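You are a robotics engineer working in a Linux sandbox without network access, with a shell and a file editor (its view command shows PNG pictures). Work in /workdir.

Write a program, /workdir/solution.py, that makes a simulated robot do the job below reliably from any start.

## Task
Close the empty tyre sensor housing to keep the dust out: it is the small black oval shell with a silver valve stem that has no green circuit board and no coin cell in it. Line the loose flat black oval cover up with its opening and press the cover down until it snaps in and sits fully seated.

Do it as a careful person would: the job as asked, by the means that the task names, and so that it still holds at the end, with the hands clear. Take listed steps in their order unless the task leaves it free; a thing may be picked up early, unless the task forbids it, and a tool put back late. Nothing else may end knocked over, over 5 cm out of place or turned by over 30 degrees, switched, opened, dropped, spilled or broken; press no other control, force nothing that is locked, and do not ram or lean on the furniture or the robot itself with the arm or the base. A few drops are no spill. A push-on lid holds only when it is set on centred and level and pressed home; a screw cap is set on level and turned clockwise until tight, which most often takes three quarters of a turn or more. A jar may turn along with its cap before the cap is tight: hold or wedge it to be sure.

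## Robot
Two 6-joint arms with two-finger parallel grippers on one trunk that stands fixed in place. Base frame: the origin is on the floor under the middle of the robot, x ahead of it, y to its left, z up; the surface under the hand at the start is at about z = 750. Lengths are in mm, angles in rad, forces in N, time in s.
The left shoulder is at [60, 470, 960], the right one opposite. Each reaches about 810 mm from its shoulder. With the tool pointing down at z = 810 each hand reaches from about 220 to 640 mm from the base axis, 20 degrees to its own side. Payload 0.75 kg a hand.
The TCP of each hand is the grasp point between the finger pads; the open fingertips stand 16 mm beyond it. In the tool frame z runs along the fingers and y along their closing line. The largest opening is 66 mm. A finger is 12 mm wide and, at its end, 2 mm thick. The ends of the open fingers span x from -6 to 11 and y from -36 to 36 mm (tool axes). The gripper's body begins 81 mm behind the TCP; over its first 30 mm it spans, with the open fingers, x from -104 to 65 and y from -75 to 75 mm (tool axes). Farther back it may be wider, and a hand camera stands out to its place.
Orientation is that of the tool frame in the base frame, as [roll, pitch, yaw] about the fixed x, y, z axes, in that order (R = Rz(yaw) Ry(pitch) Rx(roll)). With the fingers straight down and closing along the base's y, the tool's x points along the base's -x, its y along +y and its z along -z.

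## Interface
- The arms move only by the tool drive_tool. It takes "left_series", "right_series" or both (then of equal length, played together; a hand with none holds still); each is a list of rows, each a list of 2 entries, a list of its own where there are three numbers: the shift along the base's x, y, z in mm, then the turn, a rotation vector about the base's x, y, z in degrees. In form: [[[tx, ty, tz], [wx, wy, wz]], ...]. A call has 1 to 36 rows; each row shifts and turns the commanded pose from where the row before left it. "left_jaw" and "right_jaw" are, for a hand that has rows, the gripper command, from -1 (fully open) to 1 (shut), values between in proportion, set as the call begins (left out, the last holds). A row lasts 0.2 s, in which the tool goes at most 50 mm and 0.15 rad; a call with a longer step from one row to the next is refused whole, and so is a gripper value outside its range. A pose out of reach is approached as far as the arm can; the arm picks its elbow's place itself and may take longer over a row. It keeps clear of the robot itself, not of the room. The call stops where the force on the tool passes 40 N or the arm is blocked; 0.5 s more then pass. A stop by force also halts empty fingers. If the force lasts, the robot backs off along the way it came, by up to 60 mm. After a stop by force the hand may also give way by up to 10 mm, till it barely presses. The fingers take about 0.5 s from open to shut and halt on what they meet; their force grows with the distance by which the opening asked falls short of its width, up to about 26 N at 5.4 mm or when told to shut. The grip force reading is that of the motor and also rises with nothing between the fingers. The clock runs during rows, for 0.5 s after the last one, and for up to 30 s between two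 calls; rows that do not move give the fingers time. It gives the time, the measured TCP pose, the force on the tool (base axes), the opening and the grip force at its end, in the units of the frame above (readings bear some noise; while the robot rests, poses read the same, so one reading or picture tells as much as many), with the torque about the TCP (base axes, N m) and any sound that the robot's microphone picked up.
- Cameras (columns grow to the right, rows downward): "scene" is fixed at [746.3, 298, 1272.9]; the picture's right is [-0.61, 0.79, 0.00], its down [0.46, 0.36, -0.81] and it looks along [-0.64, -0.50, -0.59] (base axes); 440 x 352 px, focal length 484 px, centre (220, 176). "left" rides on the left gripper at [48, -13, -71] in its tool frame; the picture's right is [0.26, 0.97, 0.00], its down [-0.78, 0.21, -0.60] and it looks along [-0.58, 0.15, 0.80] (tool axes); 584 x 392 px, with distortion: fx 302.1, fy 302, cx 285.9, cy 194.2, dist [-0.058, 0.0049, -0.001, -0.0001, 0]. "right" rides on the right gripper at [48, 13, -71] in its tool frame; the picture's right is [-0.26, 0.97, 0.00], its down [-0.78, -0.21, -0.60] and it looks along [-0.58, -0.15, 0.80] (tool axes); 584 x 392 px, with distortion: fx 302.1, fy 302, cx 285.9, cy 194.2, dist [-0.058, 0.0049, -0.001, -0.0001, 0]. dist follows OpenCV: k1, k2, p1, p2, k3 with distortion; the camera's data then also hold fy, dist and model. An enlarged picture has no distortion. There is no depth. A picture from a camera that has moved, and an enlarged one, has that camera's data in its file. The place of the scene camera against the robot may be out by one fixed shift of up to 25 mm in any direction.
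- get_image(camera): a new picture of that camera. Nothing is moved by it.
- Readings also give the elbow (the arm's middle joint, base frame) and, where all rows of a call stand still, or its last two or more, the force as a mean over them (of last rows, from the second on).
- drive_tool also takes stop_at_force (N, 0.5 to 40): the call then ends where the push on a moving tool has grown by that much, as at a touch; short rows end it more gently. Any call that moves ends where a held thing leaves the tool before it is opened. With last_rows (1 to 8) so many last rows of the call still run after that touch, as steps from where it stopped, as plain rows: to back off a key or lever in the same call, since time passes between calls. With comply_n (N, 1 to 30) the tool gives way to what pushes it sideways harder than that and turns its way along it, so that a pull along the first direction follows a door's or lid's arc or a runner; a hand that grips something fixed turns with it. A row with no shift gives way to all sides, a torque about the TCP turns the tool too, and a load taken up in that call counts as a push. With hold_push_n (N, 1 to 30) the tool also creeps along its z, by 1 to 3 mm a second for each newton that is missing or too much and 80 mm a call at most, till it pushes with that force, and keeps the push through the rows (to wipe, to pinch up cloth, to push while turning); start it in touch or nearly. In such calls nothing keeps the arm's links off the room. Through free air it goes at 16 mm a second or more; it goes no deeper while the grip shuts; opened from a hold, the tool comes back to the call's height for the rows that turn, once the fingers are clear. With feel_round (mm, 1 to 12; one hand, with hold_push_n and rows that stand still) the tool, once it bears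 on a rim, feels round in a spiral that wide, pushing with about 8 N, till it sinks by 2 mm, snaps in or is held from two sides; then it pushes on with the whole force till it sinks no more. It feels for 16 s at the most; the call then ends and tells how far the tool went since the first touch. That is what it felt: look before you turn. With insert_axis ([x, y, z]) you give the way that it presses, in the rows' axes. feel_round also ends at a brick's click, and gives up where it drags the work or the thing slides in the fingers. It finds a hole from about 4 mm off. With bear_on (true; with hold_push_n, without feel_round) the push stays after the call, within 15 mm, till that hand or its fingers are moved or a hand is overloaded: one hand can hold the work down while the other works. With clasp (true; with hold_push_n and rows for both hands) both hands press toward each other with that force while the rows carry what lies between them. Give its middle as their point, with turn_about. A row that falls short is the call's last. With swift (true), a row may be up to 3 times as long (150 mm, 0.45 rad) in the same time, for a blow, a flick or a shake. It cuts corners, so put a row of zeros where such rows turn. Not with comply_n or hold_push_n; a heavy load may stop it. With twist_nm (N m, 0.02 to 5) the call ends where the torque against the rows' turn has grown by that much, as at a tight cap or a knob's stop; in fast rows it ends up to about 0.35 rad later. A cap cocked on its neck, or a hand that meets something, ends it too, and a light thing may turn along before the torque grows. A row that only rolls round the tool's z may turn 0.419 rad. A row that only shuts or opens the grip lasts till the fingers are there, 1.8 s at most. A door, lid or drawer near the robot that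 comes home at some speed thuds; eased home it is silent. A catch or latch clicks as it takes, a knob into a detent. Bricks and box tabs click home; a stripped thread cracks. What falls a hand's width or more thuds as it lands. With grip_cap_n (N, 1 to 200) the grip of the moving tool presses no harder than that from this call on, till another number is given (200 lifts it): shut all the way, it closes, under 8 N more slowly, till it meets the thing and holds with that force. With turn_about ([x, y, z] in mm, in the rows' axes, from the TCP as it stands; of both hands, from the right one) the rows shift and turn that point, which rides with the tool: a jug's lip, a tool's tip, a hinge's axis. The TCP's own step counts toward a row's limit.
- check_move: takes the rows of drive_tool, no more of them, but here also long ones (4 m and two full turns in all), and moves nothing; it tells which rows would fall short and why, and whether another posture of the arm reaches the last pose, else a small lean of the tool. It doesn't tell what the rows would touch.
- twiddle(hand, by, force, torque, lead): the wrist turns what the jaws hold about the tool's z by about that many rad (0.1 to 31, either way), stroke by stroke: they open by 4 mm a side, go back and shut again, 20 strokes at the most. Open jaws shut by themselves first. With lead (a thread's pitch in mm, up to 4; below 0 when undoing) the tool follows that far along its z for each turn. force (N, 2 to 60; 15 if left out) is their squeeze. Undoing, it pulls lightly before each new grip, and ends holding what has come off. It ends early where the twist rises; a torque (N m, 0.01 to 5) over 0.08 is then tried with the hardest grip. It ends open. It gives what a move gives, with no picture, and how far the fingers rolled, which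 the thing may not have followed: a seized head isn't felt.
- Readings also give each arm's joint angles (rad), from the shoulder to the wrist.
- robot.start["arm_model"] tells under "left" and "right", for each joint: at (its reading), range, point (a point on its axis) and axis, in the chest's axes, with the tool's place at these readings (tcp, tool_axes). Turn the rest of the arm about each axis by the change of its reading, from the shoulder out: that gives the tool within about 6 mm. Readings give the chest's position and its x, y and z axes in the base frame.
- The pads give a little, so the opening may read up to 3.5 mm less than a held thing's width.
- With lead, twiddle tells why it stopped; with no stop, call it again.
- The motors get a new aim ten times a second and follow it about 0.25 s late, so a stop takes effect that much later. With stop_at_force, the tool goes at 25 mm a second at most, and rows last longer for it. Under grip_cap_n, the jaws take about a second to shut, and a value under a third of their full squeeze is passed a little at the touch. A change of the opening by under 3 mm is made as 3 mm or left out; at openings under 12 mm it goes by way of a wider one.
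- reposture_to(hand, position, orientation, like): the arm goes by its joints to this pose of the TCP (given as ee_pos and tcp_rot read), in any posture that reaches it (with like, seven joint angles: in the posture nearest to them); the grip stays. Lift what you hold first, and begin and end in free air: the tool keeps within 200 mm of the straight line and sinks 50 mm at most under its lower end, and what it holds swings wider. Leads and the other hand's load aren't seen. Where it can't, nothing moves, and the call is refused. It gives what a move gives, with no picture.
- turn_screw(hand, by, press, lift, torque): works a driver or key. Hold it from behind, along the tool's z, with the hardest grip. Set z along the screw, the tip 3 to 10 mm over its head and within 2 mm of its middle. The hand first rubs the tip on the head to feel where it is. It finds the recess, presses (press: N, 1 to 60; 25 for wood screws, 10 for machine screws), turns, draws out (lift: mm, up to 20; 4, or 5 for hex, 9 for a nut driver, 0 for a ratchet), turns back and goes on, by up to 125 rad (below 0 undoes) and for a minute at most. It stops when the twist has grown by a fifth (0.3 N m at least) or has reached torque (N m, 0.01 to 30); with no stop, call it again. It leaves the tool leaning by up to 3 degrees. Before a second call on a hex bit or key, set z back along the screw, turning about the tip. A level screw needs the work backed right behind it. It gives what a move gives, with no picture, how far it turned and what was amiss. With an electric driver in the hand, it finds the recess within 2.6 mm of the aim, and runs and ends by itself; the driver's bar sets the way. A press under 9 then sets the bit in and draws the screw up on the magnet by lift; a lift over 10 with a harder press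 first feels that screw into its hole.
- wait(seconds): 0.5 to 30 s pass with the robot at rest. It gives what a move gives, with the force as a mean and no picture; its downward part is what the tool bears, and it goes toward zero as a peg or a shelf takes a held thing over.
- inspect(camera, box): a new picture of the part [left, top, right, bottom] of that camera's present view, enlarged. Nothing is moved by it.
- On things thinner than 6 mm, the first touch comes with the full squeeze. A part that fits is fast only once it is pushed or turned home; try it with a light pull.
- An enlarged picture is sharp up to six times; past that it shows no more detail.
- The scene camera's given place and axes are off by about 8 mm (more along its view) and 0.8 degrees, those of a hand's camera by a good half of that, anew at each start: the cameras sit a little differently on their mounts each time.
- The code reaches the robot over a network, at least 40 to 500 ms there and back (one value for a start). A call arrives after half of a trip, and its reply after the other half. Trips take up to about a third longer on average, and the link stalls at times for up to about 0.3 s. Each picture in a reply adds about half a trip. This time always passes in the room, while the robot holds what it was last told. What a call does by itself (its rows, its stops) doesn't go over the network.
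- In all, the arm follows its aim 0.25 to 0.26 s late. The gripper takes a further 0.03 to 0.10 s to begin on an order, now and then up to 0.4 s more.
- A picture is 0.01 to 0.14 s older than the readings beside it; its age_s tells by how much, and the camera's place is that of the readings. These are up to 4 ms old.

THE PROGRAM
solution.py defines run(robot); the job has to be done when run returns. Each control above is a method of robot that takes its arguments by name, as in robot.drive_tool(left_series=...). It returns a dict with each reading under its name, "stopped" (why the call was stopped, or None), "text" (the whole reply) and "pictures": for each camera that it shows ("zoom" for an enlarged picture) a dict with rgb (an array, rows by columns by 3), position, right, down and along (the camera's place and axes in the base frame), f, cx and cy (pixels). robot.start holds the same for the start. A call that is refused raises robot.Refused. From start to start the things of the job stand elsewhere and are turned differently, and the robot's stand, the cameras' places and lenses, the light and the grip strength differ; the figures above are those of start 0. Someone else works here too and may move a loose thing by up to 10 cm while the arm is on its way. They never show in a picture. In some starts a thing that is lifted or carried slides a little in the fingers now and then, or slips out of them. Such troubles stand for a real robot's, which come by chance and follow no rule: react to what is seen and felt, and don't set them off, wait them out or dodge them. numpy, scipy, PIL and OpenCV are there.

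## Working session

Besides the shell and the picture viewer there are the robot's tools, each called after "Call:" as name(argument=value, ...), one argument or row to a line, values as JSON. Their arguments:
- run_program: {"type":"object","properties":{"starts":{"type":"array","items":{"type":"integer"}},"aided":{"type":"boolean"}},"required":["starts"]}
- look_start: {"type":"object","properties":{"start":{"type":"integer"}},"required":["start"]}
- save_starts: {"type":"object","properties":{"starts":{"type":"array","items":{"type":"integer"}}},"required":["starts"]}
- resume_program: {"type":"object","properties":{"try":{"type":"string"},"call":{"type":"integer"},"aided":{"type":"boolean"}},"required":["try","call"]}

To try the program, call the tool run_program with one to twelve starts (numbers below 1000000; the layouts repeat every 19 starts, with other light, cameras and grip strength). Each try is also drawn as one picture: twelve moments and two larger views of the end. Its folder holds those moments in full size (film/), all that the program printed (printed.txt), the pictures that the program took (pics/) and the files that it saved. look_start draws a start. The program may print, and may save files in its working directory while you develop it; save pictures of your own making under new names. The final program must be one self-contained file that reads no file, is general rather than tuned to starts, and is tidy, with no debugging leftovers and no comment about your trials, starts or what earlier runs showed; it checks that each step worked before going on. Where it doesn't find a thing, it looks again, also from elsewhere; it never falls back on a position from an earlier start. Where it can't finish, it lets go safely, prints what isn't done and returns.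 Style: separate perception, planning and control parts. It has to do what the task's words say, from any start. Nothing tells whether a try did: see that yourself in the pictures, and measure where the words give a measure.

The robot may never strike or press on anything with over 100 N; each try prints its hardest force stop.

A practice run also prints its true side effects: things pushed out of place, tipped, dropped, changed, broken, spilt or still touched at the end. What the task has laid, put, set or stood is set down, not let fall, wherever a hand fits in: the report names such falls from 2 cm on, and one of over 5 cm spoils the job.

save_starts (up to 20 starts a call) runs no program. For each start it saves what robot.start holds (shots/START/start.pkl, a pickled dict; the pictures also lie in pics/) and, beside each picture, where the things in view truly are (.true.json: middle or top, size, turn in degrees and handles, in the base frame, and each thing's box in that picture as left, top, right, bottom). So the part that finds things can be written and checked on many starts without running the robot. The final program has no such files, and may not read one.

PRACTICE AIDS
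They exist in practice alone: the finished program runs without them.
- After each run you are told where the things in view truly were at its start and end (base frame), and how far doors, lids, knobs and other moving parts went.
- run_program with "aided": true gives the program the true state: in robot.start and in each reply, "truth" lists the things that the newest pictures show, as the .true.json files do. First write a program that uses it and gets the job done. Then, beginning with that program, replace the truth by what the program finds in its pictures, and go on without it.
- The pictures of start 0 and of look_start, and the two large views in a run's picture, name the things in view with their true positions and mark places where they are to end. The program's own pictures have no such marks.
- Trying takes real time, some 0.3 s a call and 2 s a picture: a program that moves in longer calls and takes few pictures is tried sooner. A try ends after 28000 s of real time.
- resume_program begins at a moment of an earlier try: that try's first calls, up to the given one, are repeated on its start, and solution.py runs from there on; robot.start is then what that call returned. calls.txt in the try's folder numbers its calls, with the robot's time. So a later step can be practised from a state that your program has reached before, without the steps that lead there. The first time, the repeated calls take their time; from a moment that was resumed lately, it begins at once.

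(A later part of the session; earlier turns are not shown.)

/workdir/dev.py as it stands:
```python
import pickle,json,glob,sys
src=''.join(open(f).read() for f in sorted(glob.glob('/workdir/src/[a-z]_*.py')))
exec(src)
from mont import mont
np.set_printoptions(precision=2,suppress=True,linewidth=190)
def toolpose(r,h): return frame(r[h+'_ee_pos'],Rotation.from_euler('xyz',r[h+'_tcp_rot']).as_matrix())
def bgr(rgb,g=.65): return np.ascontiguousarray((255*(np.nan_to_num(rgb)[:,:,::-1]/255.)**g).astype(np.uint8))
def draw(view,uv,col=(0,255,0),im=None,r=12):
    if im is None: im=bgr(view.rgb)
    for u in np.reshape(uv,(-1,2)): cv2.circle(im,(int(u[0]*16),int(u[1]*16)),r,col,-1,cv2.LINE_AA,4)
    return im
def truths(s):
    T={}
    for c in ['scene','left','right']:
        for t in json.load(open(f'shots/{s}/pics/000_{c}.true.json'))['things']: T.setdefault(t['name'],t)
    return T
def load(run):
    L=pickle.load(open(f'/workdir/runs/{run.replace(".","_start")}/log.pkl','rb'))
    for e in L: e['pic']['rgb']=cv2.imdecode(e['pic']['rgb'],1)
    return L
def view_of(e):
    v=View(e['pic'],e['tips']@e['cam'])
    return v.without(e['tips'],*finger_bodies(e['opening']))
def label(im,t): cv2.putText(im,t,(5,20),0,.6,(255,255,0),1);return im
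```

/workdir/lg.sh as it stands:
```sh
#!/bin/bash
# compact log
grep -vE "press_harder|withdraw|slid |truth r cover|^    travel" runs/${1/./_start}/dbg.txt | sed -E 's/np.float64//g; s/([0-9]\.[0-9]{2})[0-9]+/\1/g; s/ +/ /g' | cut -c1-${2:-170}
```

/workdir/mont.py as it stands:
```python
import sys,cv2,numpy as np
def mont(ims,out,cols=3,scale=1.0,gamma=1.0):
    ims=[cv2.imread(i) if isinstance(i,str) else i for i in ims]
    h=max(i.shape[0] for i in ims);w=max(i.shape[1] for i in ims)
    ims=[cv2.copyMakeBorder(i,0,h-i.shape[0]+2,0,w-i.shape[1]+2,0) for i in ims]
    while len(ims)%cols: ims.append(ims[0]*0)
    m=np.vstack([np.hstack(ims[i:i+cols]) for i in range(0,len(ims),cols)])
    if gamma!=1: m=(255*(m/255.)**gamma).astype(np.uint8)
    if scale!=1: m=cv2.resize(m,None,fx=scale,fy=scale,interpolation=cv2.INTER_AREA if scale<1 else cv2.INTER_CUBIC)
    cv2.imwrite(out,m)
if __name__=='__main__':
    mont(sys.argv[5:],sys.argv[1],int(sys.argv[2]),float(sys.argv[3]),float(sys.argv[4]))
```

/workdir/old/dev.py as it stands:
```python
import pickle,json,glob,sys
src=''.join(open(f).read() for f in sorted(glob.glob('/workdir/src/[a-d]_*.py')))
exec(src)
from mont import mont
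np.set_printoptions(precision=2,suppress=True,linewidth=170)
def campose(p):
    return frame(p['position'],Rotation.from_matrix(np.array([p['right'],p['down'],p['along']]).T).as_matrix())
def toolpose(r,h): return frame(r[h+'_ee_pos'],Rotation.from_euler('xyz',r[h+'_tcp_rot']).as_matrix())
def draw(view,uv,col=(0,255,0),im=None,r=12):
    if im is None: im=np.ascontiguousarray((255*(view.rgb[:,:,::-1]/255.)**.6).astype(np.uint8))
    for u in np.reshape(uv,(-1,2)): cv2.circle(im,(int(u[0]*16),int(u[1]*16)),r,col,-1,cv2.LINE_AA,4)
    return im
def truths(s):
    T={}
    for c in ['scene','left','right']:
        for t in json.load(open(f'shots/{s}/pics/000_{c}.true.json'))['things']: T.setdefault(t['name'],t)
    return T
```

Call:
run_program(
  starts=[112,113,114,115,116,117,118,119,120,121,122,123],
  aided=true,
)

```text
start 112: the program ran to its end; ended at 139 s after 111 calls; force stops 0; side effects: none; picture: runs/048_start112/film.png
truly, at the start (base frame, mm): empty sensor housing middle [452.0, -104.0, 763.0], turned 148.0 degrees; sensor cover middle [450.0, 100.0, 751.0], turned -90.0 degrees; valve nut middle [442.0, -114.0, 764.0], turned to 0.0 degrees (shut 0.0, open 720.0); spares box lid middle [670.0, 176.0, 898.0], turned to -0.0 degrees (shut 0.0, open 150.0); spares box middle [672.0, 184.0, 825.0], turned -21.0 degrees; nail brush middle [540.0, 430.0, 767.0], turned -115.0 degrees; old coin cell middle [650.0, -156.0, 753.0], turned -77.0 degrees; sensor board middle [656.0, -181.0, 753.0], turned -77.0 degrees
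truly, at the end (base frame, mm): empty sensor housing middle [453.0, -103.0, 763.0], turned 148.0 degrees; nail brush middle [540.0, 430.0, 767.0], turned -115.0 degrees; valve nut middle [444.0, -112.0, 764.0], turned to 0.0 degrees (shut 0.0, open 720.0); sensor cover middle [463.0, -87.0, 761.0], turned 148.0 degrees; bare sensor board middle [572.0, -547.0, 753.0], turned -95.0 degrees
truly, parts that move: valve nut turns from 0 (shut) to 720 (open) degrees: 0 at the start, 0 to 0 on the way, 0 at the end; spares box lid turns from 0 (shut) to 150 (open) degrees: -0 at the start, -0 to -0 on the way, -0 at the end; lamp switch slides from 0 (shut) to 12 (open) mm: 12 at the start, 12 to 12 on the way, 12 at the end; valve nut turns from 0 (shut) to 720 (open) degrees: 0 at the start, 0 to 0 on the way, 0 at the end; zip bag flap turns from 0 (shut) to 120 (open) degrees: -0 at the start, -0 to -0 on the way, -0 at the end; valve nut turns from 0 (shut) to 720 (open) degrees: 0 at the start, 0 to 0 on the way, 0 at the end; zip bag flap turns from 0 (shut) to 120 (open) degrees: -0 at the start, -0 to -0 on the way, -0 at the end; zip bag flap turns from 0 (shut) to 120 (open) degrees: -0 at the start, -0 to -0 on the way, -0 at the end

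start 113: the program ran to its end; ended at 128 s after 102 calls; force stops 0; side effects: none; picture: runs/048_start113/film.png
truly, at the start (base frame, mm): empty sensor housing middle [397.0, -160.0, 763.0], turned -141.0 degrees; sensor cover middle [400.0, 100.0, 751.0], turned -90.0 degrees; valve nut middle [403.0, -172.0, 764.0], turned to 0.0 degrees (shut 0.0, open 720.0); spares box lid middle [620.0, 176.0, 898.0], turned to -0.0 degrees (shut 0.0, open 150.0); sensor board middle [606.0, -180.0, 753.0], turned -77.0 degrees; old coin cell middle [600.0, -156.0, 753.0], turned -77.0 degrees; spares box middle [622.0, 185.0, 825.0], turned -21.0 degrees; zip bag flap middle [666.0, -157.0, 752.0], turned to -0.0 degrees (shut 0.0, open 120.0); zip bag middle [675.0, -171.0, 753.0], turned -90.0 degrees; new coin cell middle [688.0, -184.0, 753.0], turned -132.0 degrees; new coin cell middle [684.0, -137.0, 755.0], turned -65.0 degrees; zip bag middle [699.0, -123.0, 755.0], turned -90.0 degrees; thread spool middle [664.0, 168.0, 774.0], turned -90.0 degrees; bare sensor board middle [522.0, -547.0, 753.0], turned -95.0 degrees; zip bag middle [730.0, -183.0, 753.0], turned -90.0 degrees; zip bag flap middle [710.0, -111.0, 755.0], turned to -0.0 degrees (shut 0.0, open 120.0)
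truly, at the end (base frame, mm): empty sensor housing middle [398.0, -159.0, 763.0], turned -141.0 degrees; nail brush middle [490.0, 430.0, 767.0], turned -115.0 degrees; valve nut middle [403.0, -171.0, 764.0], turned to 0.0 degrees (shut 0.0, open 720.0); sensor cover middle [386.0, -144.0, 761.0], turned -140.0 degrees; bare sensor board middle [522.0, -547.0, 753.0], turned -95.0 degrees; tester button middle [550.0, -593.0, 774.0], slid to -0.0 (shut 0.0, open 2.0); sponge middle [565.0, 570.0, 766.0]; spares box lid middle [620.0, 176.0, 898.0], turned to -0.0 degrees (shut 0.0, open 150.0); marker pen middle [490.0, 680.0, 759.0], turned -15.0 degrees; spares box middle [622.0, 185.0, 825.0], turned -21.0 degrees
truly, parts that move: valve nut turns from 0 (shut) to 720 (open) degrees: 0 at the start, 0 to 0 on the way, 0 at the end; spares box lid turns from 0 (shut) to 150 (open) degrees: -0 at the start, -0 to -0 on the way, -0 at the end; zip bag flap turns from 0 (shut) to 120 (open) degrees: -0 at the start, -0 to -0 on the way, -0 at the end; zip bag flap turns from 0 (shut) to 120 (open) degrees: -0 at the start, -0 to -0 on the way, -0 at the end; lamp switch slides from 0 (shut) to 12 (open) mm: 12 at the start, 12 to 12 on the way, 12 at the end; tester button slides from 0 (shut) to 2 (open) mm: -0 at the start, -0 to -0 on the way, -0 at the end; valve nut turns from 0 (shut) to 720 (open) degrees: 0 at the start, 0 to 0 on the way, 0 at the end; valve nut turns from 0 (shut) to 720 (open) degrees: 0 at the start, 0 to 0 on the way, 0 at the end

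start 114: the program ran to its end; ended at 141 s after 106 calls; force stops 0; side effects: none; picture: runs/048_start114/film.png
truly, at the start (base frame, mm): empty sensor housing middle [390.0, -135.0, 763.0], turned 67.0 degrees; valve nut middle [380.0, -127.0, 764.0], turned to 0.0 degrees (shut 0.0, open 720.0); sensor cover middle [450.0, 100.0, 751.0], turned -90.0 degrees; spares box lid middle [670.0, 176.0, 898.0], turned to -0.0 degrees (shut 0.0, open 150.0); old coin cell middle [650.0, -156.0, 753.0], turned -77.0 degrees; sensor board middle [656.0, -181.0, 753.0], turned -77.0 degrees; spares box middle [672.0, 184.0, 825.0], turned -21.0 degrees; zip bag flap middle [676.0, -56.0, 752.0], turned to -0.0 degrees (shut 0.0, open 120.0); zip bag middle [687.0, -70.0, 753.0], turned -90.0 degrees; new coin cell middle [699.0, -85.0, 753.0], turned 28.0 degrees; zip bag flap middle [716.0, -157.0, 752.0], turned to -0.0 degrees (shut 0.0, open 120.0); zip bag middle [725.0, -171.0, 753.0], turned -90.0 degrees; new coin cell middle [734.0, -137.0, 755.0], turned -66.0 degrees; new coin cell middle [738.0, -184.0, 753.0], turned -132.0 degrees
truly, at the end (base frame, mm): empty sensor housing middle [392.0, -133.0, 763.0], turned 67.0 degrees; lamp switch middle [333.0, 586.0, 786.0], slid to 12.0 (shut 0.0, open 12.0); valve nut middle [381.0, -125.0, 764.0], turned to 0.0 degrees (shut 0.0, open 720.0); sensor cover middle [409.0, -141.0, 761.0], turned -112.0 degrees; nail brush middle [540.0, 430.0, 767.0], turned -115.0 degrees; bare sensor board middle [572.0, -547.0, 753.0], turned -95.0 degrees; tester button middle [600.0, -593.0, 774.0], slid to -0.0 (shut 0.0, open 2.0)
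truly, parts that move: valve nut turns from 0 (shut) to 720 (open) degrees: 0 at the start, 0 to 0 on the way, 0 at the end; spares box lid turns from 0 (shut) to 150 (open) degrees: -0 at the start, -0 to -0 on the way, -0 at the end; zip bag flap turns from 0 (shut) to 120 (open) degrees: -0 at the start, -0 to -0 on the way, -0 at the end; zip bag flap turns from 0 (shut) to 120 (open) degrees: -0 at the start, -0 to -0 on the way, -0 at the end; lamp switch slides from 0 (shut) to 12 (open) mm: 12 at the start, 12 to 12 on the way, 12 at the end; tester button slides from 0 (shut) to 2 (open) mm: -0 at the start, -0 to -0 on the way, -0 at the end; valve nut turns from 0 (shut) to 720 (open) degrees: 0 at the start, 0 to 0 on the way, 0 at the end; valve nut turns from 0 (shut) to 720 (open) degrees: 0 at the start, 0 to 0 on the way, 0 at the end

start 115: the program ran to its end; ended at 126 s after 103 calls; force stops 0; side effects: none; picture: runs/048_start115/film.png
truly, at the start (base frame, mm): empty sensor housing middle [283.0, -98.0, 763.0], turned 52.0 degrees; sensor cover middle [400.0, 150.0, 751.0], turned -90.0 degrees; spares box lid middle [620.0, 226.0, 898.0], turned to -0.0 degrees (shut 0.0, open 150.0); valve nut middle [275.0, -88.0, 764.0], turned to 0.0 degrees (shut 0.0, open 720.0); spares box middle [622.0, 234.0, 825.0], turned -21.0 degrees; thread spool middle [664.0, 218.0, 774.0], turned -90.0 degrees; old coin cell middle [600.0, -106.0, 753.0], turned -77.0 degrees; sensor board middle [606.0, -131.0, 753.0], turned -77.0 degrees; nail brush middle [490.0, 480.0, 767.0], turned -115.0 degrees; zip bag flap middle [626.0, -6.0, 752.0], turned to -0.0 degrees (shut 0.0, open 120.0); zip bag middle [637.0, -20.0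, 753.0], turned -90.0 degrees; new coin cell middle [649.0, -35.0, 753.0], turned 28.0 degrees; old coin cell middle [696.0, 37.0, 755.0], turned -83.0 degrees; zip bag flap middle [666.0, -107.0, 752.0], turned to -0.0 degrees (shut 0.0, open 120.0); new coin cell middle [684.0, -87.0, 755.0], turned -66.0 degrees; zip bag middle [675.0, -121.0, 753.0], turned -90.0 degrees
truly, at the end (base frame, mm): empty sensor housing middle [284.0, -97.0, 763.0], turned 52.0 degrees; nail brush middle [490.0, 480.0, 767.0], turned -115.0 degrees; sensor cover middle [299.0, -109.0, 761.0], turned -128.0 degrees; valve nut middle [276.0, -87.0, 764.0], turned to 0.0 degrees (shut 0.0, open 720.0); bare sensor board middle [522.0, -497.0, 753.0], turned -95.0 degrees; tester button middle [550.0, -543.0, 774.0], slid to -0.0 (shut 0.0, open 2.0); spares box lid middle [620.0, 226.0, 898.0], turned to -0.0 degrees (shut 0.0, open 150.0); spares box middle [622.0, 234.0, 825.0], turned -21.0 degrees; cell tester middle [600.0, -535.0, 764.0], turned -90.0 degrees; sponge middle [565.0, 620.0, 766.0]
truly, parts that move: spares box lid turns from 0 (shut) to 150 (open) degrees: -0 at the start, -0 to -0 on the way, -0 at the end; valve nut turns from 0 (shut) to 720 (open) degrees: 0 at the start, 0 to 0 on the way, 0 at the end; zip bag flap turns from 0 (shut) to 120 (open) degrees: -0 at the start, -0 to -0 on the way, -0 at the end; zip bag flap turns from 0 (shut) to 120 (open) degrees: -0 at the start, -0 to -0 on the way, -0 at the end; lamp switch slides from 0 (shut) to 12 (open) mm: 12 at the start, 12 to 12 on the way, 12 at the end; tester button slides from 0 (shut) to 2 (open) mm: -0 at the start, -0 to -0 on the way, -0 at the end; reader switch slides from 0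 (shut) to 12 (open) mm: 0 at the start, 0 to 0 on the way, 0 at the end; valve nut turns from 0 (shut) to 720 (open) degrees: 0 at the start, 0 to 0 on the way, 0 at the end

start 116: the program ran to its end; ended at 310 s after 208 calls; force stops 0; side effects: none; picture: runs/048_start116/film.png
truly, at the start (base frame, mm): empty sensor housing middle [418.0, -16.0, 763.0], turned -87.0 degrees; spares box lid middle [620.0, 176.0, 898.0], turned to -0.0 degrees (shut 0.0, open 150.0); valve nut middle [431.0, -19.0, 764.0], turned to 0.0 degrees (shut 0.0, open 720.0); spares box middle [622.0, 184.0, 825.0], turned -21.0 degrees; sensor cover middle [400.0, 100.0, 751.0], turned -90.0 degrees; nail brush middle [490.0, 430.0, 767.0], turned -115.0 degrees; thread spool middle [664.0, 168.0, 774.0], turned -90.0 degrees; old coin cell middle [600.0, -156.0, 753.0], turned -77.0 degrees; sensor board middle [606.0, -181.0, 753.0], turned -77.0 degrees; zip bag flap middle [626.0, -56.0, 752.0], turned to -0.0 degrees (shut 0.0, open 120.0); zip bag middle [637.0, -70.0, 753.0], turned -90.0 degrees; new coin cell middle [649.0, -85.0, 753.0], turned 28.0 degrees; zip bag flap middle [666.0, -157.0, 752.0], turned to -0.0 degrees (shut 0.0, open 120.0); new coin cell middle [684.0, -137.0, 755.0], turned -66.0 degrees; zip bag middle [675.0, -171.0, 753.0], turned -90.0 degrees; zip bag middle [699.0, -123.0, 755.0], turned -90.0 degrees
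truly, at the end (base frame, mm): empty sensor housing middle [442.0, 31.0, 763.0], turned -95.0 degrees; nail brush middle [490.0, 430.0, 767.0], turned -115.0 degrees; bare sensor board middle [522.0, -547.0, 753.0], turned -95.0 degrees; sponge middle [565.0, 570.0, 766.0]; tester button middle [550.0, -593.0, 774.0], slid to -0.0 (shut 0.0, open 2.0); spares box lid middle [620.0, 176.0, 898.0], turned to -0.0 degrees (shut 0.0, open 150.0); sensor cover middle [423.0, 33.0, 761.0], turned -96.0 degrees; spares box middle [622.0, 184.0, 825.0], turned -21.0 degrees
truly, parts that move: spares box lid turns from 0 (shut) to 150 (open) degrees: -0 at the start, -0 to -0 on the way, -0 at the end; valve nut turns from 0 (shut) to 720 (open) degrees: 0 at the start, 0 to 0 on the way, 0 at the end; zip bag flap turns from 0 (shut) to 120 (open) degrees: -0 at the start, -0 to -0 on the way, -0 at the end; zip bag flap turns from 0 (shut) to 120 (open) degrees: -0 at the start, -0 to -0 on the way, -0 at the end; lamp switch slides from 0 (shut) to 12 (open) mm: 12 at the start, 12 to 12 on the way, 12 at the end; tester button slides from 0 (shut) to 2 (open) mm: -0 at the start, -0 to -0 on the way, -0 at the end; zip bag flap turns from 0 (shut) to 120 (open) degrees: -0 at the start, -0 to -0 on the way, -0 at the end; valve nut turns from 0 (shut) to 720 (open) degrees: 0 at the start, 0 to 0 on the way, 0 at the end
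Setback: the housing is not where it was.

start 117: the program ran to its end; ended at 127 s after 109 calls; force stops 0; side effects: none; picture: runs/048_start117/film.png
truly, at the start (base frame, mm): empty sensor housing middle [376.0, -116.0, 763.0], turned 152.0 degrees; valve nut middle [367.0, -126.0, 764.0], turned to 0.0 degrees (shut 0.0, open 720.0); sensor cover middle [400.0, 100.0, 751.0], turned -90.0 degrees; spares box lid middle [620.0, 176.0, 898.0], turned to -0.0 degrees (shut 0.0, open 150.0); spares box middle [622.0, 184.0, 825.0], turned -21.0 degrees; old coin cell middle [600.0, -156.0, 753.0], turned -77.0 degrees; sensor board middle [606.0, -181.0, 753.0], turned -77.0 degrees; zip bag flap middle [626.0, -56.0, 752.0], turned to -0.0 degrees (shut 0.0, open 120.0); zip bag middle [637.0, -70.0, 753.0], turned -90.0 degrees; new coin cell middle [649.0, -85.0, 753.0], turned 28.0 degrees; nail brush middle [490.0, 430.0, 767.0], turned -115.0 degrees; thread spool middle [664.0, 168.0, 774.0], turned -90.0 degrees; zip bag flap middle [666.0, -157.0, 752.0], turned to -0.0 degrees (shut 0.0, open 120.0)
truly, at the end (base frame, mm): empty sensor housing middle [377.0, -114.0, 763.0], turned 152.0 degrees; lamp switch middle [283.0, 586.0, 786.0], slid to 12.0 (shut 0.0, open 12.0); nail brush middle [490.0, 430.0, 767.0], turned -115.0 degrees; valve nut middle [368.0, -124.0, 764.0], turned to 0.0 degrees (shut 0.0, open 720.0); sensor cover middle [386.0, -98.0, 761.0], turned 153.0 degrees; bare sensor board middle [522.0, -547.0, 753.0], turned -95.0 degrees; sponge middle [565.0, 570.0, 766.0]; spares box lid middle [620.0, 176.0, 898.0], turned to -0.0 degrees (shut 0.0, open 150.0); marker pen middle [490.0,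 680.0, 759.0], turned -15.0 degrees; cell tester middle [600.0, -585.0, 764.0], turned -90.0 degrees; spares box middle [622.0, 184.0, 825.0], turned -21.0 degrees
truly, parts that move: valve nut turns from 0 (shut) to 720 (open) degrees: 0 at the start, 0 to 0 on the way, 0 at the end; spares box lid turns from 0 (shut) to 150 (open) degrees: -0 at the start, -0 to -0 on the way, -0 at the end; zip bag flap turns from 0 (shut) to 120 (open) degrees: -0 at the start, -0 to -0 on the way, -0 at the end; zip bag flap turns from 0 (shut) to 120 (open) degrees: -0 at the start, -0 to -0 on the way, -0 at the end; lamp switch slides from 0 (shut) to 12 (open) mm: 12 at the start, 12 to 12 on the way, 12 at the end; tester button slides from 0 (shut) to 2 (open) mm: -0 at the start, -0 to -0 on the way, -0 at the end; zip bag flap turns from 0 (shut) to 120 (open) degrees: -0 at the start, -0 to -0 on the way, -0 at the end; valve nut turns from 0 (shut) to 720 (open) degrees: 0 at the start, 0 to 0 on the way, 0 at the end

start 118: the program ran to its end; ended at 284 s after 230 calls; force stops 0; side effects: none; picture: runs/048_start118/film.png
truly, at the start (base frame, mm): empty sensor housing middle [381.0, -95.0, 763.0], turned -102.0 degrees; valve nut middle [393.0, -101.0, 764.0], turned to 0.0 degrees (shut 0.0, open 720.0); spares box lid middle [620.0, 176.0, 898.0], turned to -0.0 degrees (shut 0.0, open 150.0); sensor cover middle [400.0, 100.0, 751.0], turned -90.0 degrees; spares box middle [622.0, 184.0, 825.0], turned -21.0 degrees; nail brush middle [490.0, 430.0, 767.0], turned -115.0 degrees; old coin cell middle [600.0, -156.0, 753.0], turned -77.0 degrees; sensor board middle [606.0, -181.0, 753.0], turned -77.0 degrees; thread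 spool middle [664.0, 168.0, 774.0], turned -90.0 degrees; zip bag flap middle [626.0, -56.0, 752.0], turned to -0.0 degrees (shut 0.0, open 120.0); zip bag middle [637.0, -70.0, 753.0], turned -90.0 degrees; new coin cell middle [649.0, -85.0, 753.0], turned 28.0 degrees; zip bag flap middle [666.0, -157.0, 752.0], turned to -0.0 degrees (shut 0.0, open 120.0); zip bag middle [675.0, -171.0, 753.0], turned -90.0 degrees; new coin cell middle [684.0, -137.0, 755.0], turned -66.0 degrees; new coin cell middle [688.0, -184.0, 753.0], turned -132.0 degrees
truly, at the end (base frame, mm): empty sensor housing middle [381.0, -94.0, 763.0], turned -103.0 degrees; nail brush middle [490.0, 430.0, 767.0], turned -115.0 degrees; sensor cover middle [362.0, -90.0, 761.0], turned -102.0 degrees; valve nut middle [393.0, -100.0, 764.0], turned to 0.0 degrees (shut 0.0, open 720.0); bare sensor board middle [522.0, -547.0, 753.0], turned -95.0 degrees; sponge middle [565.0, 570.0, 766.0]; spares box lid middle [620.0, 176.0, 898.0], turned to -0.0 degrees (shut 0.0, open 150.0); new coin cell middle [511.0, -652.0, 753.0], turned -50.0 degrees; marker pen middle [490.0, 680.0, 759.0], turned -15.0 degrees; spares box middle [622.0, 184.0, 825.0], turned -21.0 degrees
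truly, parts that move: valve nut turns from 0 (shut) to 720 (open) degrees: 0 at the start, 0 to 0 on the way, 0 at the end; spares box lid turns from 0 (shut) to 150 (open) degrees: -0 at the start, -0 to -0 on the way, -0 at the end; zip bag flap turns from 0 (shut) to 120 (open) degrees: -0 at the start, -0 to -0 on the way, -0 at the end; zip bag flap turns from 0 (shut) to 120 (open) degrees: -0 at the start, -0 to -0 on the way, -0 at the end; zip bag flap turns from 0 (shut) to 120 (open) degrees: -0 at the start, -0 to -0 on the way, -0 at the end; lamp switch slides from 0 (shut) to 12 (open) mm: 12 at the start, 12 to 12 on the way, 12 at the end; tester button slides from 0 (shut) to 2 (open) mm: -0 at the start, -0 to -0 on the way, -0 at the end; valve nut turns from 0 (shut) to 720 (open) degrees: 0 at the start, 0 to 0 on the way, 0 at the end
Setback: the right arm stopped in row 1 (right hand): the held thing left the tool; the commanded pose is now the measured one.
Setback: the right arm stopped in row 3 (right hand): the held thing left the tool; the commanded pose is now the measured one.

start 119: the program ran to its end; ended at 88 s after 78 calls; force stops 0; side effects: none; picture: runs/048_start119/film.png
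truly, at the start (base frame, mm): empty sensor housing middle [326.0, 21.0, 763.0], turned 22.0 degrees; valve nut middle [324.0, 34.0, 764.0], turned to 0.0 degrees (shut 0.0, open 720.0); sensor cover middle [450.0, 100.0, 751.0], turned -90.0 degrees; spares box lid middle [670.0, 176.0, 898.0], turned to -0.0 degrees (shut 0.0, open 150.0); spares box middle [672.0, 184.0, 825.0], turned -21.0 degrees; old coin cell middle [650.0, -156.0, 753.0], turned -77.0 degrees; sensor board middle [656.0, -181.0, 753.0], turned -77.0 degrees; zip bag flap middle [676.0, -56.0, 752.0], turned to -0.0 degrees (shut 0.0, open 120.0); zip bag middle [687.0, -70.0, 753.0], turned -90.0 degrees; new coin cell middle [699.0, -85.0, 753.0], turned 28.0 degrees; zip bag flap middle [716.0, -157.0, 752.0], turned to -0.0 degrees (shut 0.0, open 120.0)
truly, at the end (base frame, mm): empty sensor housing middle [326.0, 21.0, 763.0], turned 22.0 degrees; valve nut middle [324.0, 34.0, 764.0], turned to 0.0 degrees (shut 0.0, open 720.0); bare sensor board middle [572.0, -547.0, 753.0], turned -95.0 degrees; sensor cover middle [333.0, 3.0, 761.0], turned 22.0 degrees; tester button middle [600.0, -593.0, 774.0], slid to -0.0 (shut 0.0, open 2.0)
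truly, parts that move: valve nut turns from 0 (shut) to 720 (open) degrees: 0 at the start, 0 to 0 on the way, 0 at the end; spares box lid turns from 0 (shut) to 150 (open) degrees: -0 at the start, -0 to -0 on the way, -0 at the end; zip bag flap turns from 0 (shut) to 120 (open) degrees: -0 at the start, -0 to -0 on the way, -0 at the end; zip bag flap turns from 0 (shut) to 120 (open) degrees: -0 at the start, -0 to -0 on the way, -0 at the end; lamp switch slides from 0 (shut) to 12 (open) mm: 12 at the start, 12 to 12 on the way, 12 at the end; tester button slides from 0 (shut) to 2 (open) mm: -0 at the start, -0 to -0 on the way, -0 at the end; zip bag flap turns from 0 (shut) to 120 (open) degrees: -0 at the start, -0 to -0 on the way, -0 at the end; valve nut turns from 0 (shut) to 720 (open) degrees: 0 at the start, 0 to 0 on the way, 0 at the end

start 120: the program ran to its end; ended at 278 s after 187 calls; force stops 0; side effects: none; picture: runs/048_start120/film.png
truly, at the start (base frame, mm): empty sensor housing middle [364.0, -33.0, 763.0], turned 94.0 degrees; sensor cover middle [400.0, 150.0, 751.0], turned -90.0 degrees; valve nut middle [351.0, -31.0, 764.0], turned to 0.0 degrees (shut 0.0, open 720.0); spares box lid middle [620.0, 226.0, 898.0], turned to -0.0 degrees (shut 0.0, open 150.0); spares box middle [622.0, 235.0, 825.0], turned -21.0 degrees; nail brush middle [490.0, 480.0, 767.0], turned -115.0 degrees; old coin cell middle [600.0, -106.0, 753.0], turned -77.0 degrees; thread spool middle [664.0, 218.0, 774.0], turned -90.0 degrees; sensor board middle [606.0, -130.0, 753.0], turned -77.0 degrees; zip bag flap middle [626.0, -6.0, 752.0], turned to -0.0 degrees (shut 0.0, open 120.0); zip bag middle [637.0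, -20.0, 753.0], turned -90.0 degrees; new coin cell middle [649.0, -34.0, 753.0], turned 28.0 degrees; zip bag flap middle [666.0, -107.0, 752.0], turned to -0.0 degrees (shut 0.0, open 120.0)
truly, at the end (base frame, mm): empty sensor housing middle [318.0, -71.0, 763.0], turned 76.0 degrees; bare sensor board middle [522.0, -497.0, 753.0], turned -95.0 degrees; sensor cover middle [336.0, -76.0, 761.0], turned -104.0 degrees; valve nut middle [306.0, -65.0, 764.0], turned to 0.0 degrees (shut 0.0, open 720.0); tester button middle [550.0, -543.0, 774.0], slid to -0.0 (shut 0.0, open 2.0); spares box lid middle [620.0, 226.0, 898.0], turned to -0.0 degrees (shut 0.0, open 150.0); new coin cell middle [511.0, -602.0, 753.0], turned -50.0 degrees; spares box middle [622.0, 235.0, 825.0], turned -21.0 degrees; cell tester middle [600.0, -535.0, 764.0], turned -90.0 degrees; sponge middle [565.0, 620.0, 766.0]; reader switch middle [559.0, -630.0, 777.0], slid to 0.0 (shut 0.0, open 12.0)
truly, parts that move: valve nut turns from 0 (shut) to 720 (open) degrees: 0 at the start, 0 to 0 on the way, 0 at the end; spares box lid turns from 0 (shut) to 150 (open) degrees: -0 at the start, -0 to -0 on the way, -0 at the end; zip bag flap turns from 0 (shut) to 120 (open) degrees: -0 at the start, -0 to -0 on the way, -0 at the end; zip bag flap turns from 0 (shut) to 120 (open) degrees: -0 at the start, -0 to -0 on the way, -0 at the end; lamp switch slides from 0 (shut) to 12 (open) mm: 12 at the start, 12 to 12 on the way, 12 at the end; reader switch slides from 0 (shut) to 12 (open) mm: 0 at the start, 0 to 0 on the way, 0 at the end; tester button slides from 0 (shut) to 2 (open) mm: -0 at the start, -0 to -0 on the way, -0 at the end; valve nut turns from 0 (shut)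 to 720 (open) degrees: 0 at the start, 0 to 0 on the way, 0 at the end
Setback: the cover lies too near the housing.

start 121: the program ran to its end; ended at 171 s after 149 calls; force stops 0; side effects: none; picture: runs/048_start121/film.png
truly, at the start (base frame, mm): empty sensor housing middle [482.0, -4.0, 763.0], turned 31.0 degrees; valve nut middle [478.0, 9.0, 764.0], turned to 0.0 degrees (shut 0.0, open 720.0); sensor cover middle [450.0, 100.0, 751.0], turned -90.0 degrees; spares box lid middle [670.0, 176.0, 898.0], turned to -0.0 degrees (shut 0.0, open 150.0); nail brush middle [540.0, 430.0, 767.0], turned -115.0 degrees; spares box middle [672.0, 184.0, 825.0], turned -21.0 degrees; old coin cell middle [650.0, -156.0, 753.0], turned -77.0 degrees; sensor board middle [656.0, -181.0, 753.0], turned -77.0 degrees; zip bag flap middle [676.0, -56.0, 752.0], turned to -0.0 degrees (shut 0.0, open 120.0); lamp switch middle [333.0, 586.0, 786.0], slid to 12.0 (shut 0.0, open 12.0); zip bag middle [687.0, -70.0, 753.0], turned -90.0 degrees; new coin cell middle [699.0, -85.0, 753.0], turned 28.0 degrees; zip bag flap middle [716.0, -157.0, 752.0], turned to -0.0 degrees (shut 0.0, open 120.0)
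truly, at the end (base frame, mm): empty sensor housing middle [487.0, 8.0, 763.0], turned 32.0 degrees; lamp switch middle [333.0, 586.0, 786.0], slid to 12.0 (shut 0.0, open 12.0); nail brush middle [540.0, 430.0, 767.0], turned -115.0 degrees; bare sensor board middle [572.0, -547.0, 753.0], turned -95.0 degrees; tester button middle [600.0, -593.0, 774.0], slid to -0.0 (shut 0.0, open 2.0)
truly, parts that move: valve nut turns from 0 (shut) to 720 (open) degrees: 0 at the start, 0 to 0 on the way, -0 at the end; spares box lid turns from 0 (shut) to 150 (open) degrees: -0 at the start, -0 to -0 on the way, -0 at the end; zip bag flap turns from 0 (shut) to 120 (open) degrees: -0 at the start, -0 to -0 on the way, -0 at the end; lamp switch slides from 0 (shut) to 12 (open) mm: 12 at the start, 12 to 12 on the way, 12 at the end; zip bag flap turns from 0 (shut) to 120 (open) degrees: -0 at the start, -0 to -0 on the way, -0 at the end; tester button slides from 0 (shut) to 2 (open) mm: -0 at the start, -0 to -0 on the way, -0 at the end; zip bag flap turns from 0 (shut) to 120 (open) degrees: -0 at the start, -0 to -0 on the way, -0 at the end; valve nut turns from 0 (shut) to 720 (open) degrees: 0 at the start, 0 to 0 on the way, 0 at the end

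start 122: the program ran to its end; ended at 432 s after 448 calls; force stops 0; side effects: none; picture: runs/048_start122/film.png
truly, at the start (base frame, mm): empty sensor housing middle [342.0, -159.0, 763.0], turned 59.0 degrees; sensor cover middle [400.0, 50.0, 751.0], turned -90.0 degrees; valve nut middle [332.0, -150.0, 764.0], turned to 0.0 degrees (shut 0.0, open 720.0); spares box lid middle [620.0, 126.0, 898.0], turned to -0.0 degrees (shut 0.0, open 150.0); old coin cell middle [600.0, -206.0, 753.0], turned -77.0 degrees; sensor board middle [606.0, -231.0, 753.0], turned -77.0 degrees; spares box middle [622.0, 134.0, 825.0], turned -21.0 degrees; zip bag flap middle [666.0, -207.0, 752.0], turned to -0.0 degrees (shut 0.0, open 120.0); zip bag flap middle [626.0, -106.0, 752.0], turned to -0.0 degrees (shut 0.0, open 120.0); new coin cell middle [649.0, -135.0, 753.0], turned 28.0 degrees; zip bag middle [637.0, -120.0, 753.0], turned -90.0 degrees; zip bag middle [675.0, -221.0, 753.0], turned -90.0 degrees; new coin cell middle [688.0, -234.0, 753.0], turned -132.0 degrees; new coin cell middle [684.0, -187.0, 755.0], turned -66.0 degrees; zip bag middle [699.0, -173.0, 755.0], turned -90.0 degrees; thread spool middle [664.0, 118.0, 774.0], turned -90.0 degrees
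truly, at the end (base frame, mm): empty sensor housing middle [342.0, -159.0, 763.0], turned 59.0 degrees; nail brush middle [490.0, 380.0, 767.0], turned -115.0 degrees; sensor cover middle [359.0, -168.0, 761.0], turned -121.0 degrees; valve nut middle [333.0, -149.0, 764.0], turned to 0.0 degrees (shut 0.0, open 720.0); sponge middle [565.0, 520.0, 766.0]; marker pen middle [490.0, 630.0, 759.0], turned -15.0 degrees; bare sensor board middle [522.0, -597.0, 753.0], turned -95.0 degrees; sensor board middle [606.0, -231.0, 753.0], turned -77.0 degrees; old coin cell middle [600.0, -206.0, 753.0], turned -77.0 degrees
truly, parts that move: valve nut turns from 0 (shut) to 720 (open) degrees: 0 at the start, 0 to 0 on the way, 0 at the end; spares box lid turns from 0 (shut) to 150 (open) degrees: -0 at the start, -0 to -0 on the way, -0 at the end; zip bag flap turns from 0 (shut) to 120 (open) degrees: -0 at the start, -0 to -0 on the way, -0 at the end; zip bag flap turns from 0 (shut) to 120 (open) degrees: -0 at the start, -0 to -0 on the way, -0 at the end; zip bag flap turns from 0 (shut) to 120 (open) degrees: -0 at the start, -0 to -0 on the way, -0 at the end; lamp switch slides from 0 (shut) to 12 (open) mm: 12 at the start, 12 to 12 on the way, 12 at the end; tester button slides from 0 (shut) to 2 (open) mm: -0 at the start, -0 to -0 on the way, -0 at the end; zip bag flap turns from 0 (shut) to 120 (open) degrees: -0 at the start, -0 to -0 on the way, -0 at the end
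Setback: the cover would not line up.
Setback: the cover sits badly in the fingers.

start 123: the program ran to its end; ended at 127 s after 105 calls; force stops 0; side effects: none; picture: runs/048_start123/film.png
truly, at the start (base frame, mm): empty sensor housing middle [376.0, -121.0, 763.0], turned -171.0 degrees; valve nut middle [375.0, -134.0, 764.0], turned to 0.0 degrees (shut 0.0, open 720.0); spares box lid middle [620.0, 226.0, 898.0], turned to -0.0 degrees (shut 0.0, open 150.0); sensor cover middle [400.0, 150.0, 751.0], turned -90.0 degrees; spares box middle [622.0, 234.0, 825.0], turned -21.0 degrees; sensor board middle [606.0, -131.0, 753.0], turned -77.0 degrees; old coin cell middle [600.0, -106.0, 753.0], turned -77.0 degrees; thread spool middle [664.0, 218.0, 774.0], turned -90.0 degrees; nail brush middle [490.0, 480.0, 767.0], turned -115.0 degrees; zip bag flap middle [666.0, -107.0, 752.0], turned to -0.0 degrees (shut 0.0, open 120.0); zip bag flap middle [626.0, -6.0, 752.0], turned to -0.0 degrees (shut 0.0, open 120.0); zip bag middle [675.0, -121.0, 753.0], turned -90.0 degrees; new coin cell middle [649.0, -35.0, 753.0], turned 28.0 degrees; zip bag middle [637.0, -20.0, 753.0], turned -90.0 degrees; new coin cell middle [688.0, -134.0, 753.0], turned -132.0 degrees; new coin cell middle [684.0, -87.0, 755.0], turned -66.0 degrees
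truly, at the end (base frame, mm): empty sensor housing middle [376.0, -121.0, 763.0], turned -171.0 degrees; valve nut middle [375.0, -134.0, 764.0], turned to 0.0 degrees (shut 0.0, open 720.0); bare sensor board middle [522.0, -497.0, 753.0], turned -95.0 degrees; sensor cover middle [373.0, -102.0, 761.0], turned -171.0 degrees; tester button middle [550.0, -543.0, 774.0], slid to -0.0 (shut 0.0, open 2.0); new coin cell middle [511.0, -602.0, 753.0], turned -50.0 degrees; spares box lid middle [620.0, 226.0, 898.0], turned to -0.0 degrees (shut 0.0, open 150.0); spares box middle [622.0, 234.0, 825.0], turned -21.0 degrees; cell tester middle [600.0, -535.0, 764.0], turned -90.0 degrees; reader switch middle [559.0, -630.0, 777.0], slid to 0.0 (shut 0.0, open 12.0); sponge middle [565.0, 620.0, 766.0]
truly, parts that move: valve nut turns from 0 (shut) to 720 (open) degrees: 0 at the start, 0 to 0 on the way, 0 at the end; spares box lid turns from 0 (shut) to 150 (open) degrees: -0 at the start, -0 to -0 on the way, -0 at the end; zip bag flap turns from 0 (shut) to 120 (open) degrees: -0 at the start, -0 to -0 on the way, -0 at the end; zip bag flap turns from 0 (shut) to 120 (open) degrees: -0 at the start, -0 to -0 on the way, -0 at the end; lamp switch slides from 0 (shut) to 12 (open) mm: 12 at the start, 12 to 12 on the way, 12 at the end; reader switch slides from 0 (shut) to 12 (open) mm: 0 at the start, 0 to 0 on the way, 0 at the end; tester button slides from 0 (shut) to 2 (open) mm: -0 at the start, -0 to -0 on the way, -0 at the end; zip bag flap turns from 0 (shut) to 120 (open) degrees: -0 at the start, -0 to -0 on the way, -0 at the end
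```

```bash
cd /workdir && cat > t34.py <<'EOF'
from dev import *
import os
E=[];C=[]
for d in sorted(glob.glob('runs/04[6-8]_start*')):
    L=pickle.load(open(d+'/log.pkl','rb'))
    T={t['name']:t for t in L[0]['truth']}
    e=[e for e in L if not e['tag'].startswith('scan')][0]
    p=e['poses']['housing'];t=T['empty sensor housing'];c=np.array(t['centre'])+19.5*p[:3,1]
    E.append(np.hypot(*(p[:2,3]-c[:2])));C.append(np.hypot(*(e['poses']['cover'][:2,3]-T['sensor cover']['centre'][:2])))
print(np.sort(E).round(),np.sort(C).round())
EOF
python3 t34.py; ./lg.sh 048.122 150 | grep -vE "^ (grip|touch|settle)" | sed -n '14,75p'
```

```text
[ 2.  3.  3.  3.  4.  4.  4.  4.  5.  5.  5.  5.  6.  6.  6.  7.  8.  8.  9. 10. 10. 11. 12. 13. 16. 17. 22.] [ 4.  4.  5.  5.  5.  6.  6.  6.  7.  7.  7.  7.  7.  7.  8. 10. 10. 10. 12. 13. 14. 14. 15. 15. 16. 20. 21.]
[13] c38 l measure_hold<pick_ cove 0.96 rel [-18.52 -0.25 1.59 -0.7 -1.03 -0.04] abs [396.5 53.3 790.4] 90.8 [-0.8 -0.9]
[14] c53 r overlook<draw_near hous 75/87 rel [-47.29 5.22 -93.92 4.08 1.54 1.54] abs [ 363.9 -167.2 760. ] -118.4 [4.1 0.9]
[15] c55 r overlook<draw_near cove 1.0 rel [ -47.11 7.56 -104.26 0.26 8.46 -179.62] abs [361.3 -1.6 751.8] 90.4 [-4.9 0.6]
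[16] c57 r pick_up<fetch<pers cove 1.0 rel [ -19.63 0.3 -42.43 -1.75 0.69 -179.66] abs [351.9 2. 753.3] 91.0 [-0.2 -0.8]
[17] c59 r pick_up<fetch<pers cove 0.97 rel [ -16.86 -0.82 -21.24 0.74 -0.96 -179.95] abs [351.5 1.8 754.1] 91.0 [0.4 0.1]
[18] c62 r pick_up<fetch<pers cove 1.0 rel [ -18.23 0.44 -9.57 -0.32 -0.38 -179.94] abs [351.7 1.7 753.6] 91.1 [ 0.1 -0.2]
[19] c65 r pick_up<fetch<pers cove 0.97 rel [ -18.56 -0.12 1.71 -0.57 -0.53 -179.98] abs [351.4 2. 753.7] 91.2 [ 0. -0.1]
[20] c74 r measure_hold<pick_ cove 1.00 rel [-19.54 0.52 2.25 -3.96 0.93 -0.35] abs [349.5 3.2 791.1] -89.1 [-4.4 0.7]
[21] c77 r line_up<persist hous 50/55 rel [ 11.83 -4.5 -33.74 -4.54 -0.32 0.23] abs [ 357.8 -162. 760.9] -118.1 [-0.6 -1. ]
[23] c80 r measure_hold<line_ cove 0.84 rel [-18.54 0.28 -0.74 -0.06 -13.88 0.77] abs [ 372.5 -137. 784.2] -118.0 [ 4.1 -14.3]
[24] c82 r line_up<persist hous 54/57 rel [ 14.6 -2.08 -19.39 -0.63 -13.13 0.87] abs [ 355. -160.9 760.4] -117.9 [-0.6 0.1]
[25] c84 r watch<descend<line hous rim d [-0.03 -1.32] rel [ -1.1 0.32 -20.27 -0.33 -14.05 0.77] abs [ 354. -160.4 760.4] -117.9 [0. 0.]
[26] c86 r watch<descend<line hous rim d [ 0.31 -0.43] rel [-12. -0.08 -17.42 0.24 -14.05 0.7 ] abs [ 353.5 -160.5 760.4] -117.9 [0. 0.]
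[29] c95 r measure_hold<line_ cove 0.92 rel [-18.03 0.11 -2.96 0.96 -16.49 0.73] abs [ 365.5 -135.6 785.4] -118.2 [ 1.2 -2.6]
[30] c97 r line_up<persist hous 54/59 rel [ 17.01 2.63 -18.99 1.34 -16.63 0.38] abs [ 354.1 -161.1 760.2] -117.9 [ 0.3 -0.3]
[31] c99 r watch<descend<line hous rim d [ 0.42 -0.75] rel [ 0.52 0.14 -21.26 1.32 -16.68 0.5 ] abs [ 353.2 -160.9 760.1] -117.9 [0. 0.]
[32] c101 r watch<descend<line hous rim d [-0.41 -0.45] rel [-12.59 -0.24 -18.91 1.05 -16.26 0.8 ] abs [ 353. -160.3 760.1] -117.9 [0. 0.]
[33] c108 r watch<descend<line hous rim d [-0.87 -1.33] rel [-14.76 -0.78 -15.52 -0.07 -18.51 0.7 ] abs [ 352.3 -158.9 760.1] -117.9 [0. 0.]
[34] c112 r watch<descend<line hous rim d [0.04 0.14] rel [-14.64 0.96 -14.78 -0.22 -18.91 0.64] abs [ 352.4 -159. 760.1] -117.9 [0. 0.]
[37] c122 r measure_hold<line_ cove 0.93 rel [-17.68 0.32 -5.59 1.04 -20.58 0.9 ] abs [ 365.8 -132.8 783.8] -118.0 [ 0.1 -4. ]
[38] c124 r line_up<persist hous 59/63 rel [ 18.81 3.1 -19.16 0.81 -20.57 0.48] abs [ 353.3 -160.4 759.9] -117.8 [-0.4 0. ]
[39] c126 r watch<descend<line hous rim d [ 0.56 -0.88] rel [ 0.66 1.22 -20.24 0.78 -20.68 0.6 ] abs [ 352.4 -160.6 759.9] -117.8 [0. 0.]
[40] c128 r watch<descend<line hous rim d [-0.1 -0.4] rel [-10.38 0.44 -19.46 1.1 -20.55 0.92] abs [ 352.1 -160.3 759.9] -117.8 [0. 0.]
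[41] c137 r watch<descend<line hous rim d [-0.94 -1.07] rel [-13.65 -0.61 -17.38 -0.82 -22.48 0.35] abs [ 351.6 -159. 759.9] -117.8 [0. 0.]
[42] c139 r watch<descend<line hous rim d [-0.3 -0.03] rel [-14.14 -0.14 -17.45 -0.78 -22.42 0.39] abs [ 351.7 -158.7 759.9] -117.8 [0. 0.]
[43] c148 r watch<descend<line hous rim d [ 0.01 -0.22] rel [-12.91 -0.18 -17.81 -0.99 -22.98 0.69] abs [ 351.5 -158.6 759.9] -117.8 [0. 0.]
[46] c161 r measure_hold<line_ cove 0.82 rel [-16.69 0.25 -7.17 1.29 -25.49 0.94] abs [ 365.3 -135.4 783.6] -117.9 [ 0.4 -5.1]
[47] c163 r line_up<persist hous 54/63 rel [ 21.74 3.63 -16.97 1.39 -25.38 0.96] abs [ 351.8 -160.5 759.7] -117.8 [-0.1 0. ]
[48] c165 r watch<descend<line hous rim d [ 0.78 -0.48] rel [ 4.73 0.09 -19.63 1.38 -25.55 1.02] abs [ 351.1 -161. 759.7] -117.8 [0. 0.]
[49] c167 r watch<descend<line hous rim d [ 0.65 -0.56] rel [ -6.97 -0. -20.36 1.39 -25.61 0.97] abs [ 350.3 -161.3 759.7] -117.8 [0. 0.]
[50] c177 r watch<descend<line hous rim d [-1.42 -0.44] rel [-13.5 0.03 -19.81 -0.92 -25.73 0.87] abs [ 350.5 -159.9 759.7] -117.8 [0. 0.]
[51] c186 r watch<descend<line hous rim d [-0.23 -0.1 ] rel [ -9.78 -0.35 -20.29 -1.32 -26.44 0.63] abs [ 350.6 -159.6 759.7] -117.8 [0. 0.]
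[52] c195 r watch<descend<line hous rim d [ 0.07 -0.12] rel [ -8.82 -0.05 -20.59 -1.53 -26.68 0.44] abs [ 350.4 -159.6 759.7] -117.8 [0. 0.]
[53] c204 r watch<descend<line hous rim d [-0.2 -0.35] rel [ -9.54 -0.56 -20.6 -1.63 -26.66 0.83] abs [ 350.2 -159.3 759.7] -117.8 [0. 0.]
[54] c213 r watch<descend<line hous rim d [0.08 0.25] rel [ -9.52 -0.4 -20.91 -1.72 -26.62 0.53] abs [ 350.4 -159.5 759.7] -117.8 [0. 0.]
[55] c222 r watch<descend<line hous rim d [-0.16 -0.03] rel [ -9.33 -0.31 -21.18 -1.63 -26.67 0.62] abs [ 350.4 -159.3 759.7] -117.8 [0. 0.]
[56] c231 r watch<descend<line hous rim d [0.05 0.09] rel [-10.73 0.91 -21.25 -1.55 -26.42 0.05] abs [ 350.5 -159.4 759.7] -117.8 [0. 0.]
[57] c240 r watch<descend<line hous rim d [0.21 0.1 ] rel [-10.68 -0.3 -21.14 -1.63 -26.56 0.61] abs [ 350.5 -159.6 759.7] -117.8 [0. 0.]
[58] c249 r watch<descend<line hous rim d [-0.08 -0.01] rel [ -9.51 -0.82 -21.48 -1.74 -26.67 0.64] abs [ 350.5 -159.5 759.7] -117.8 [0. 0.]
[59] c258 r watch<descend<line hous rim d [-0.07 -0.12] rel [ -9.39 0.09 -21.4 -1.56 -26.86 0.35] abs [ 350.4 -159.4 759.7] -117.8 [0. 0.]
SETBACK the cover would not line up
[61] c273 r scan<survey<take_s hous 80/87 rel [-126.62 60.16 -208.04 3.22 3.67 59.53] abs [ 377. -169.2 769.8] -120.1 [4.4 1.3]
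[62] no cover [0.31, 0.32]
[63] no cover [0.0, 0.0]
[64] no cover [1.0, 0.71]
[65] no cover [0.17, 0.18]
[67] no cover [0.23, 0.29]
[68] no cover [0.47, 0.31]
[69] no cover [0.64, 0.4]
[70] no cover [0.0, 0.0]
[71] no cover [0.0, 0.0]
[73] no cover [0.54, 0.51]
[74] no cover [0.47, 0.3]
[75] no cover [0.0, 0.0]
[76] no cover [0.0, 0.0]
[77] no cover [0.25, 0.34]
[79] no cover [0.69, 0.73]
[80] c297 r scan<survey<take_s cove 1.0 rel [ -4.26 153.42 -220.94 -2.24 4.89 -92.81] abs [ 360.6 -275.1 755.6] 86.8 [-4.2 2.2]
[81] c299 r overlook<draw_near hous 79/87 rel [-44.57 4.94 -98.19 4.01 1.07 1.69] abs [ 364.6 -167.5 759.7] -118.5 [3.9 0.8]
[82] c301 r overlook<draw_near cove 1.0 rel [ -44.26 -11.78 -109.26 5.98 5.37 -177.37] abs [ 349.3 -274.6 753.8] 89.1 [-3.7 3.9]
[83] c303 r pick_up<fetch<pers cove 1.0 rel [ -24.07 0.1 -49.92 -4.19 0.01 -179.52] abs [ 343.3 -261. 753.8] 89.4 [ 0.2 -2.9]
[84] c305 r pick_up<fetch<pers cove 1.0 rel [ -18.39 -0.36 -19.75 -3.04 -0.56 -179.59] abs [ 342.7 -261.8 752.8] 89.7 [ 0.3 -2. ]
```

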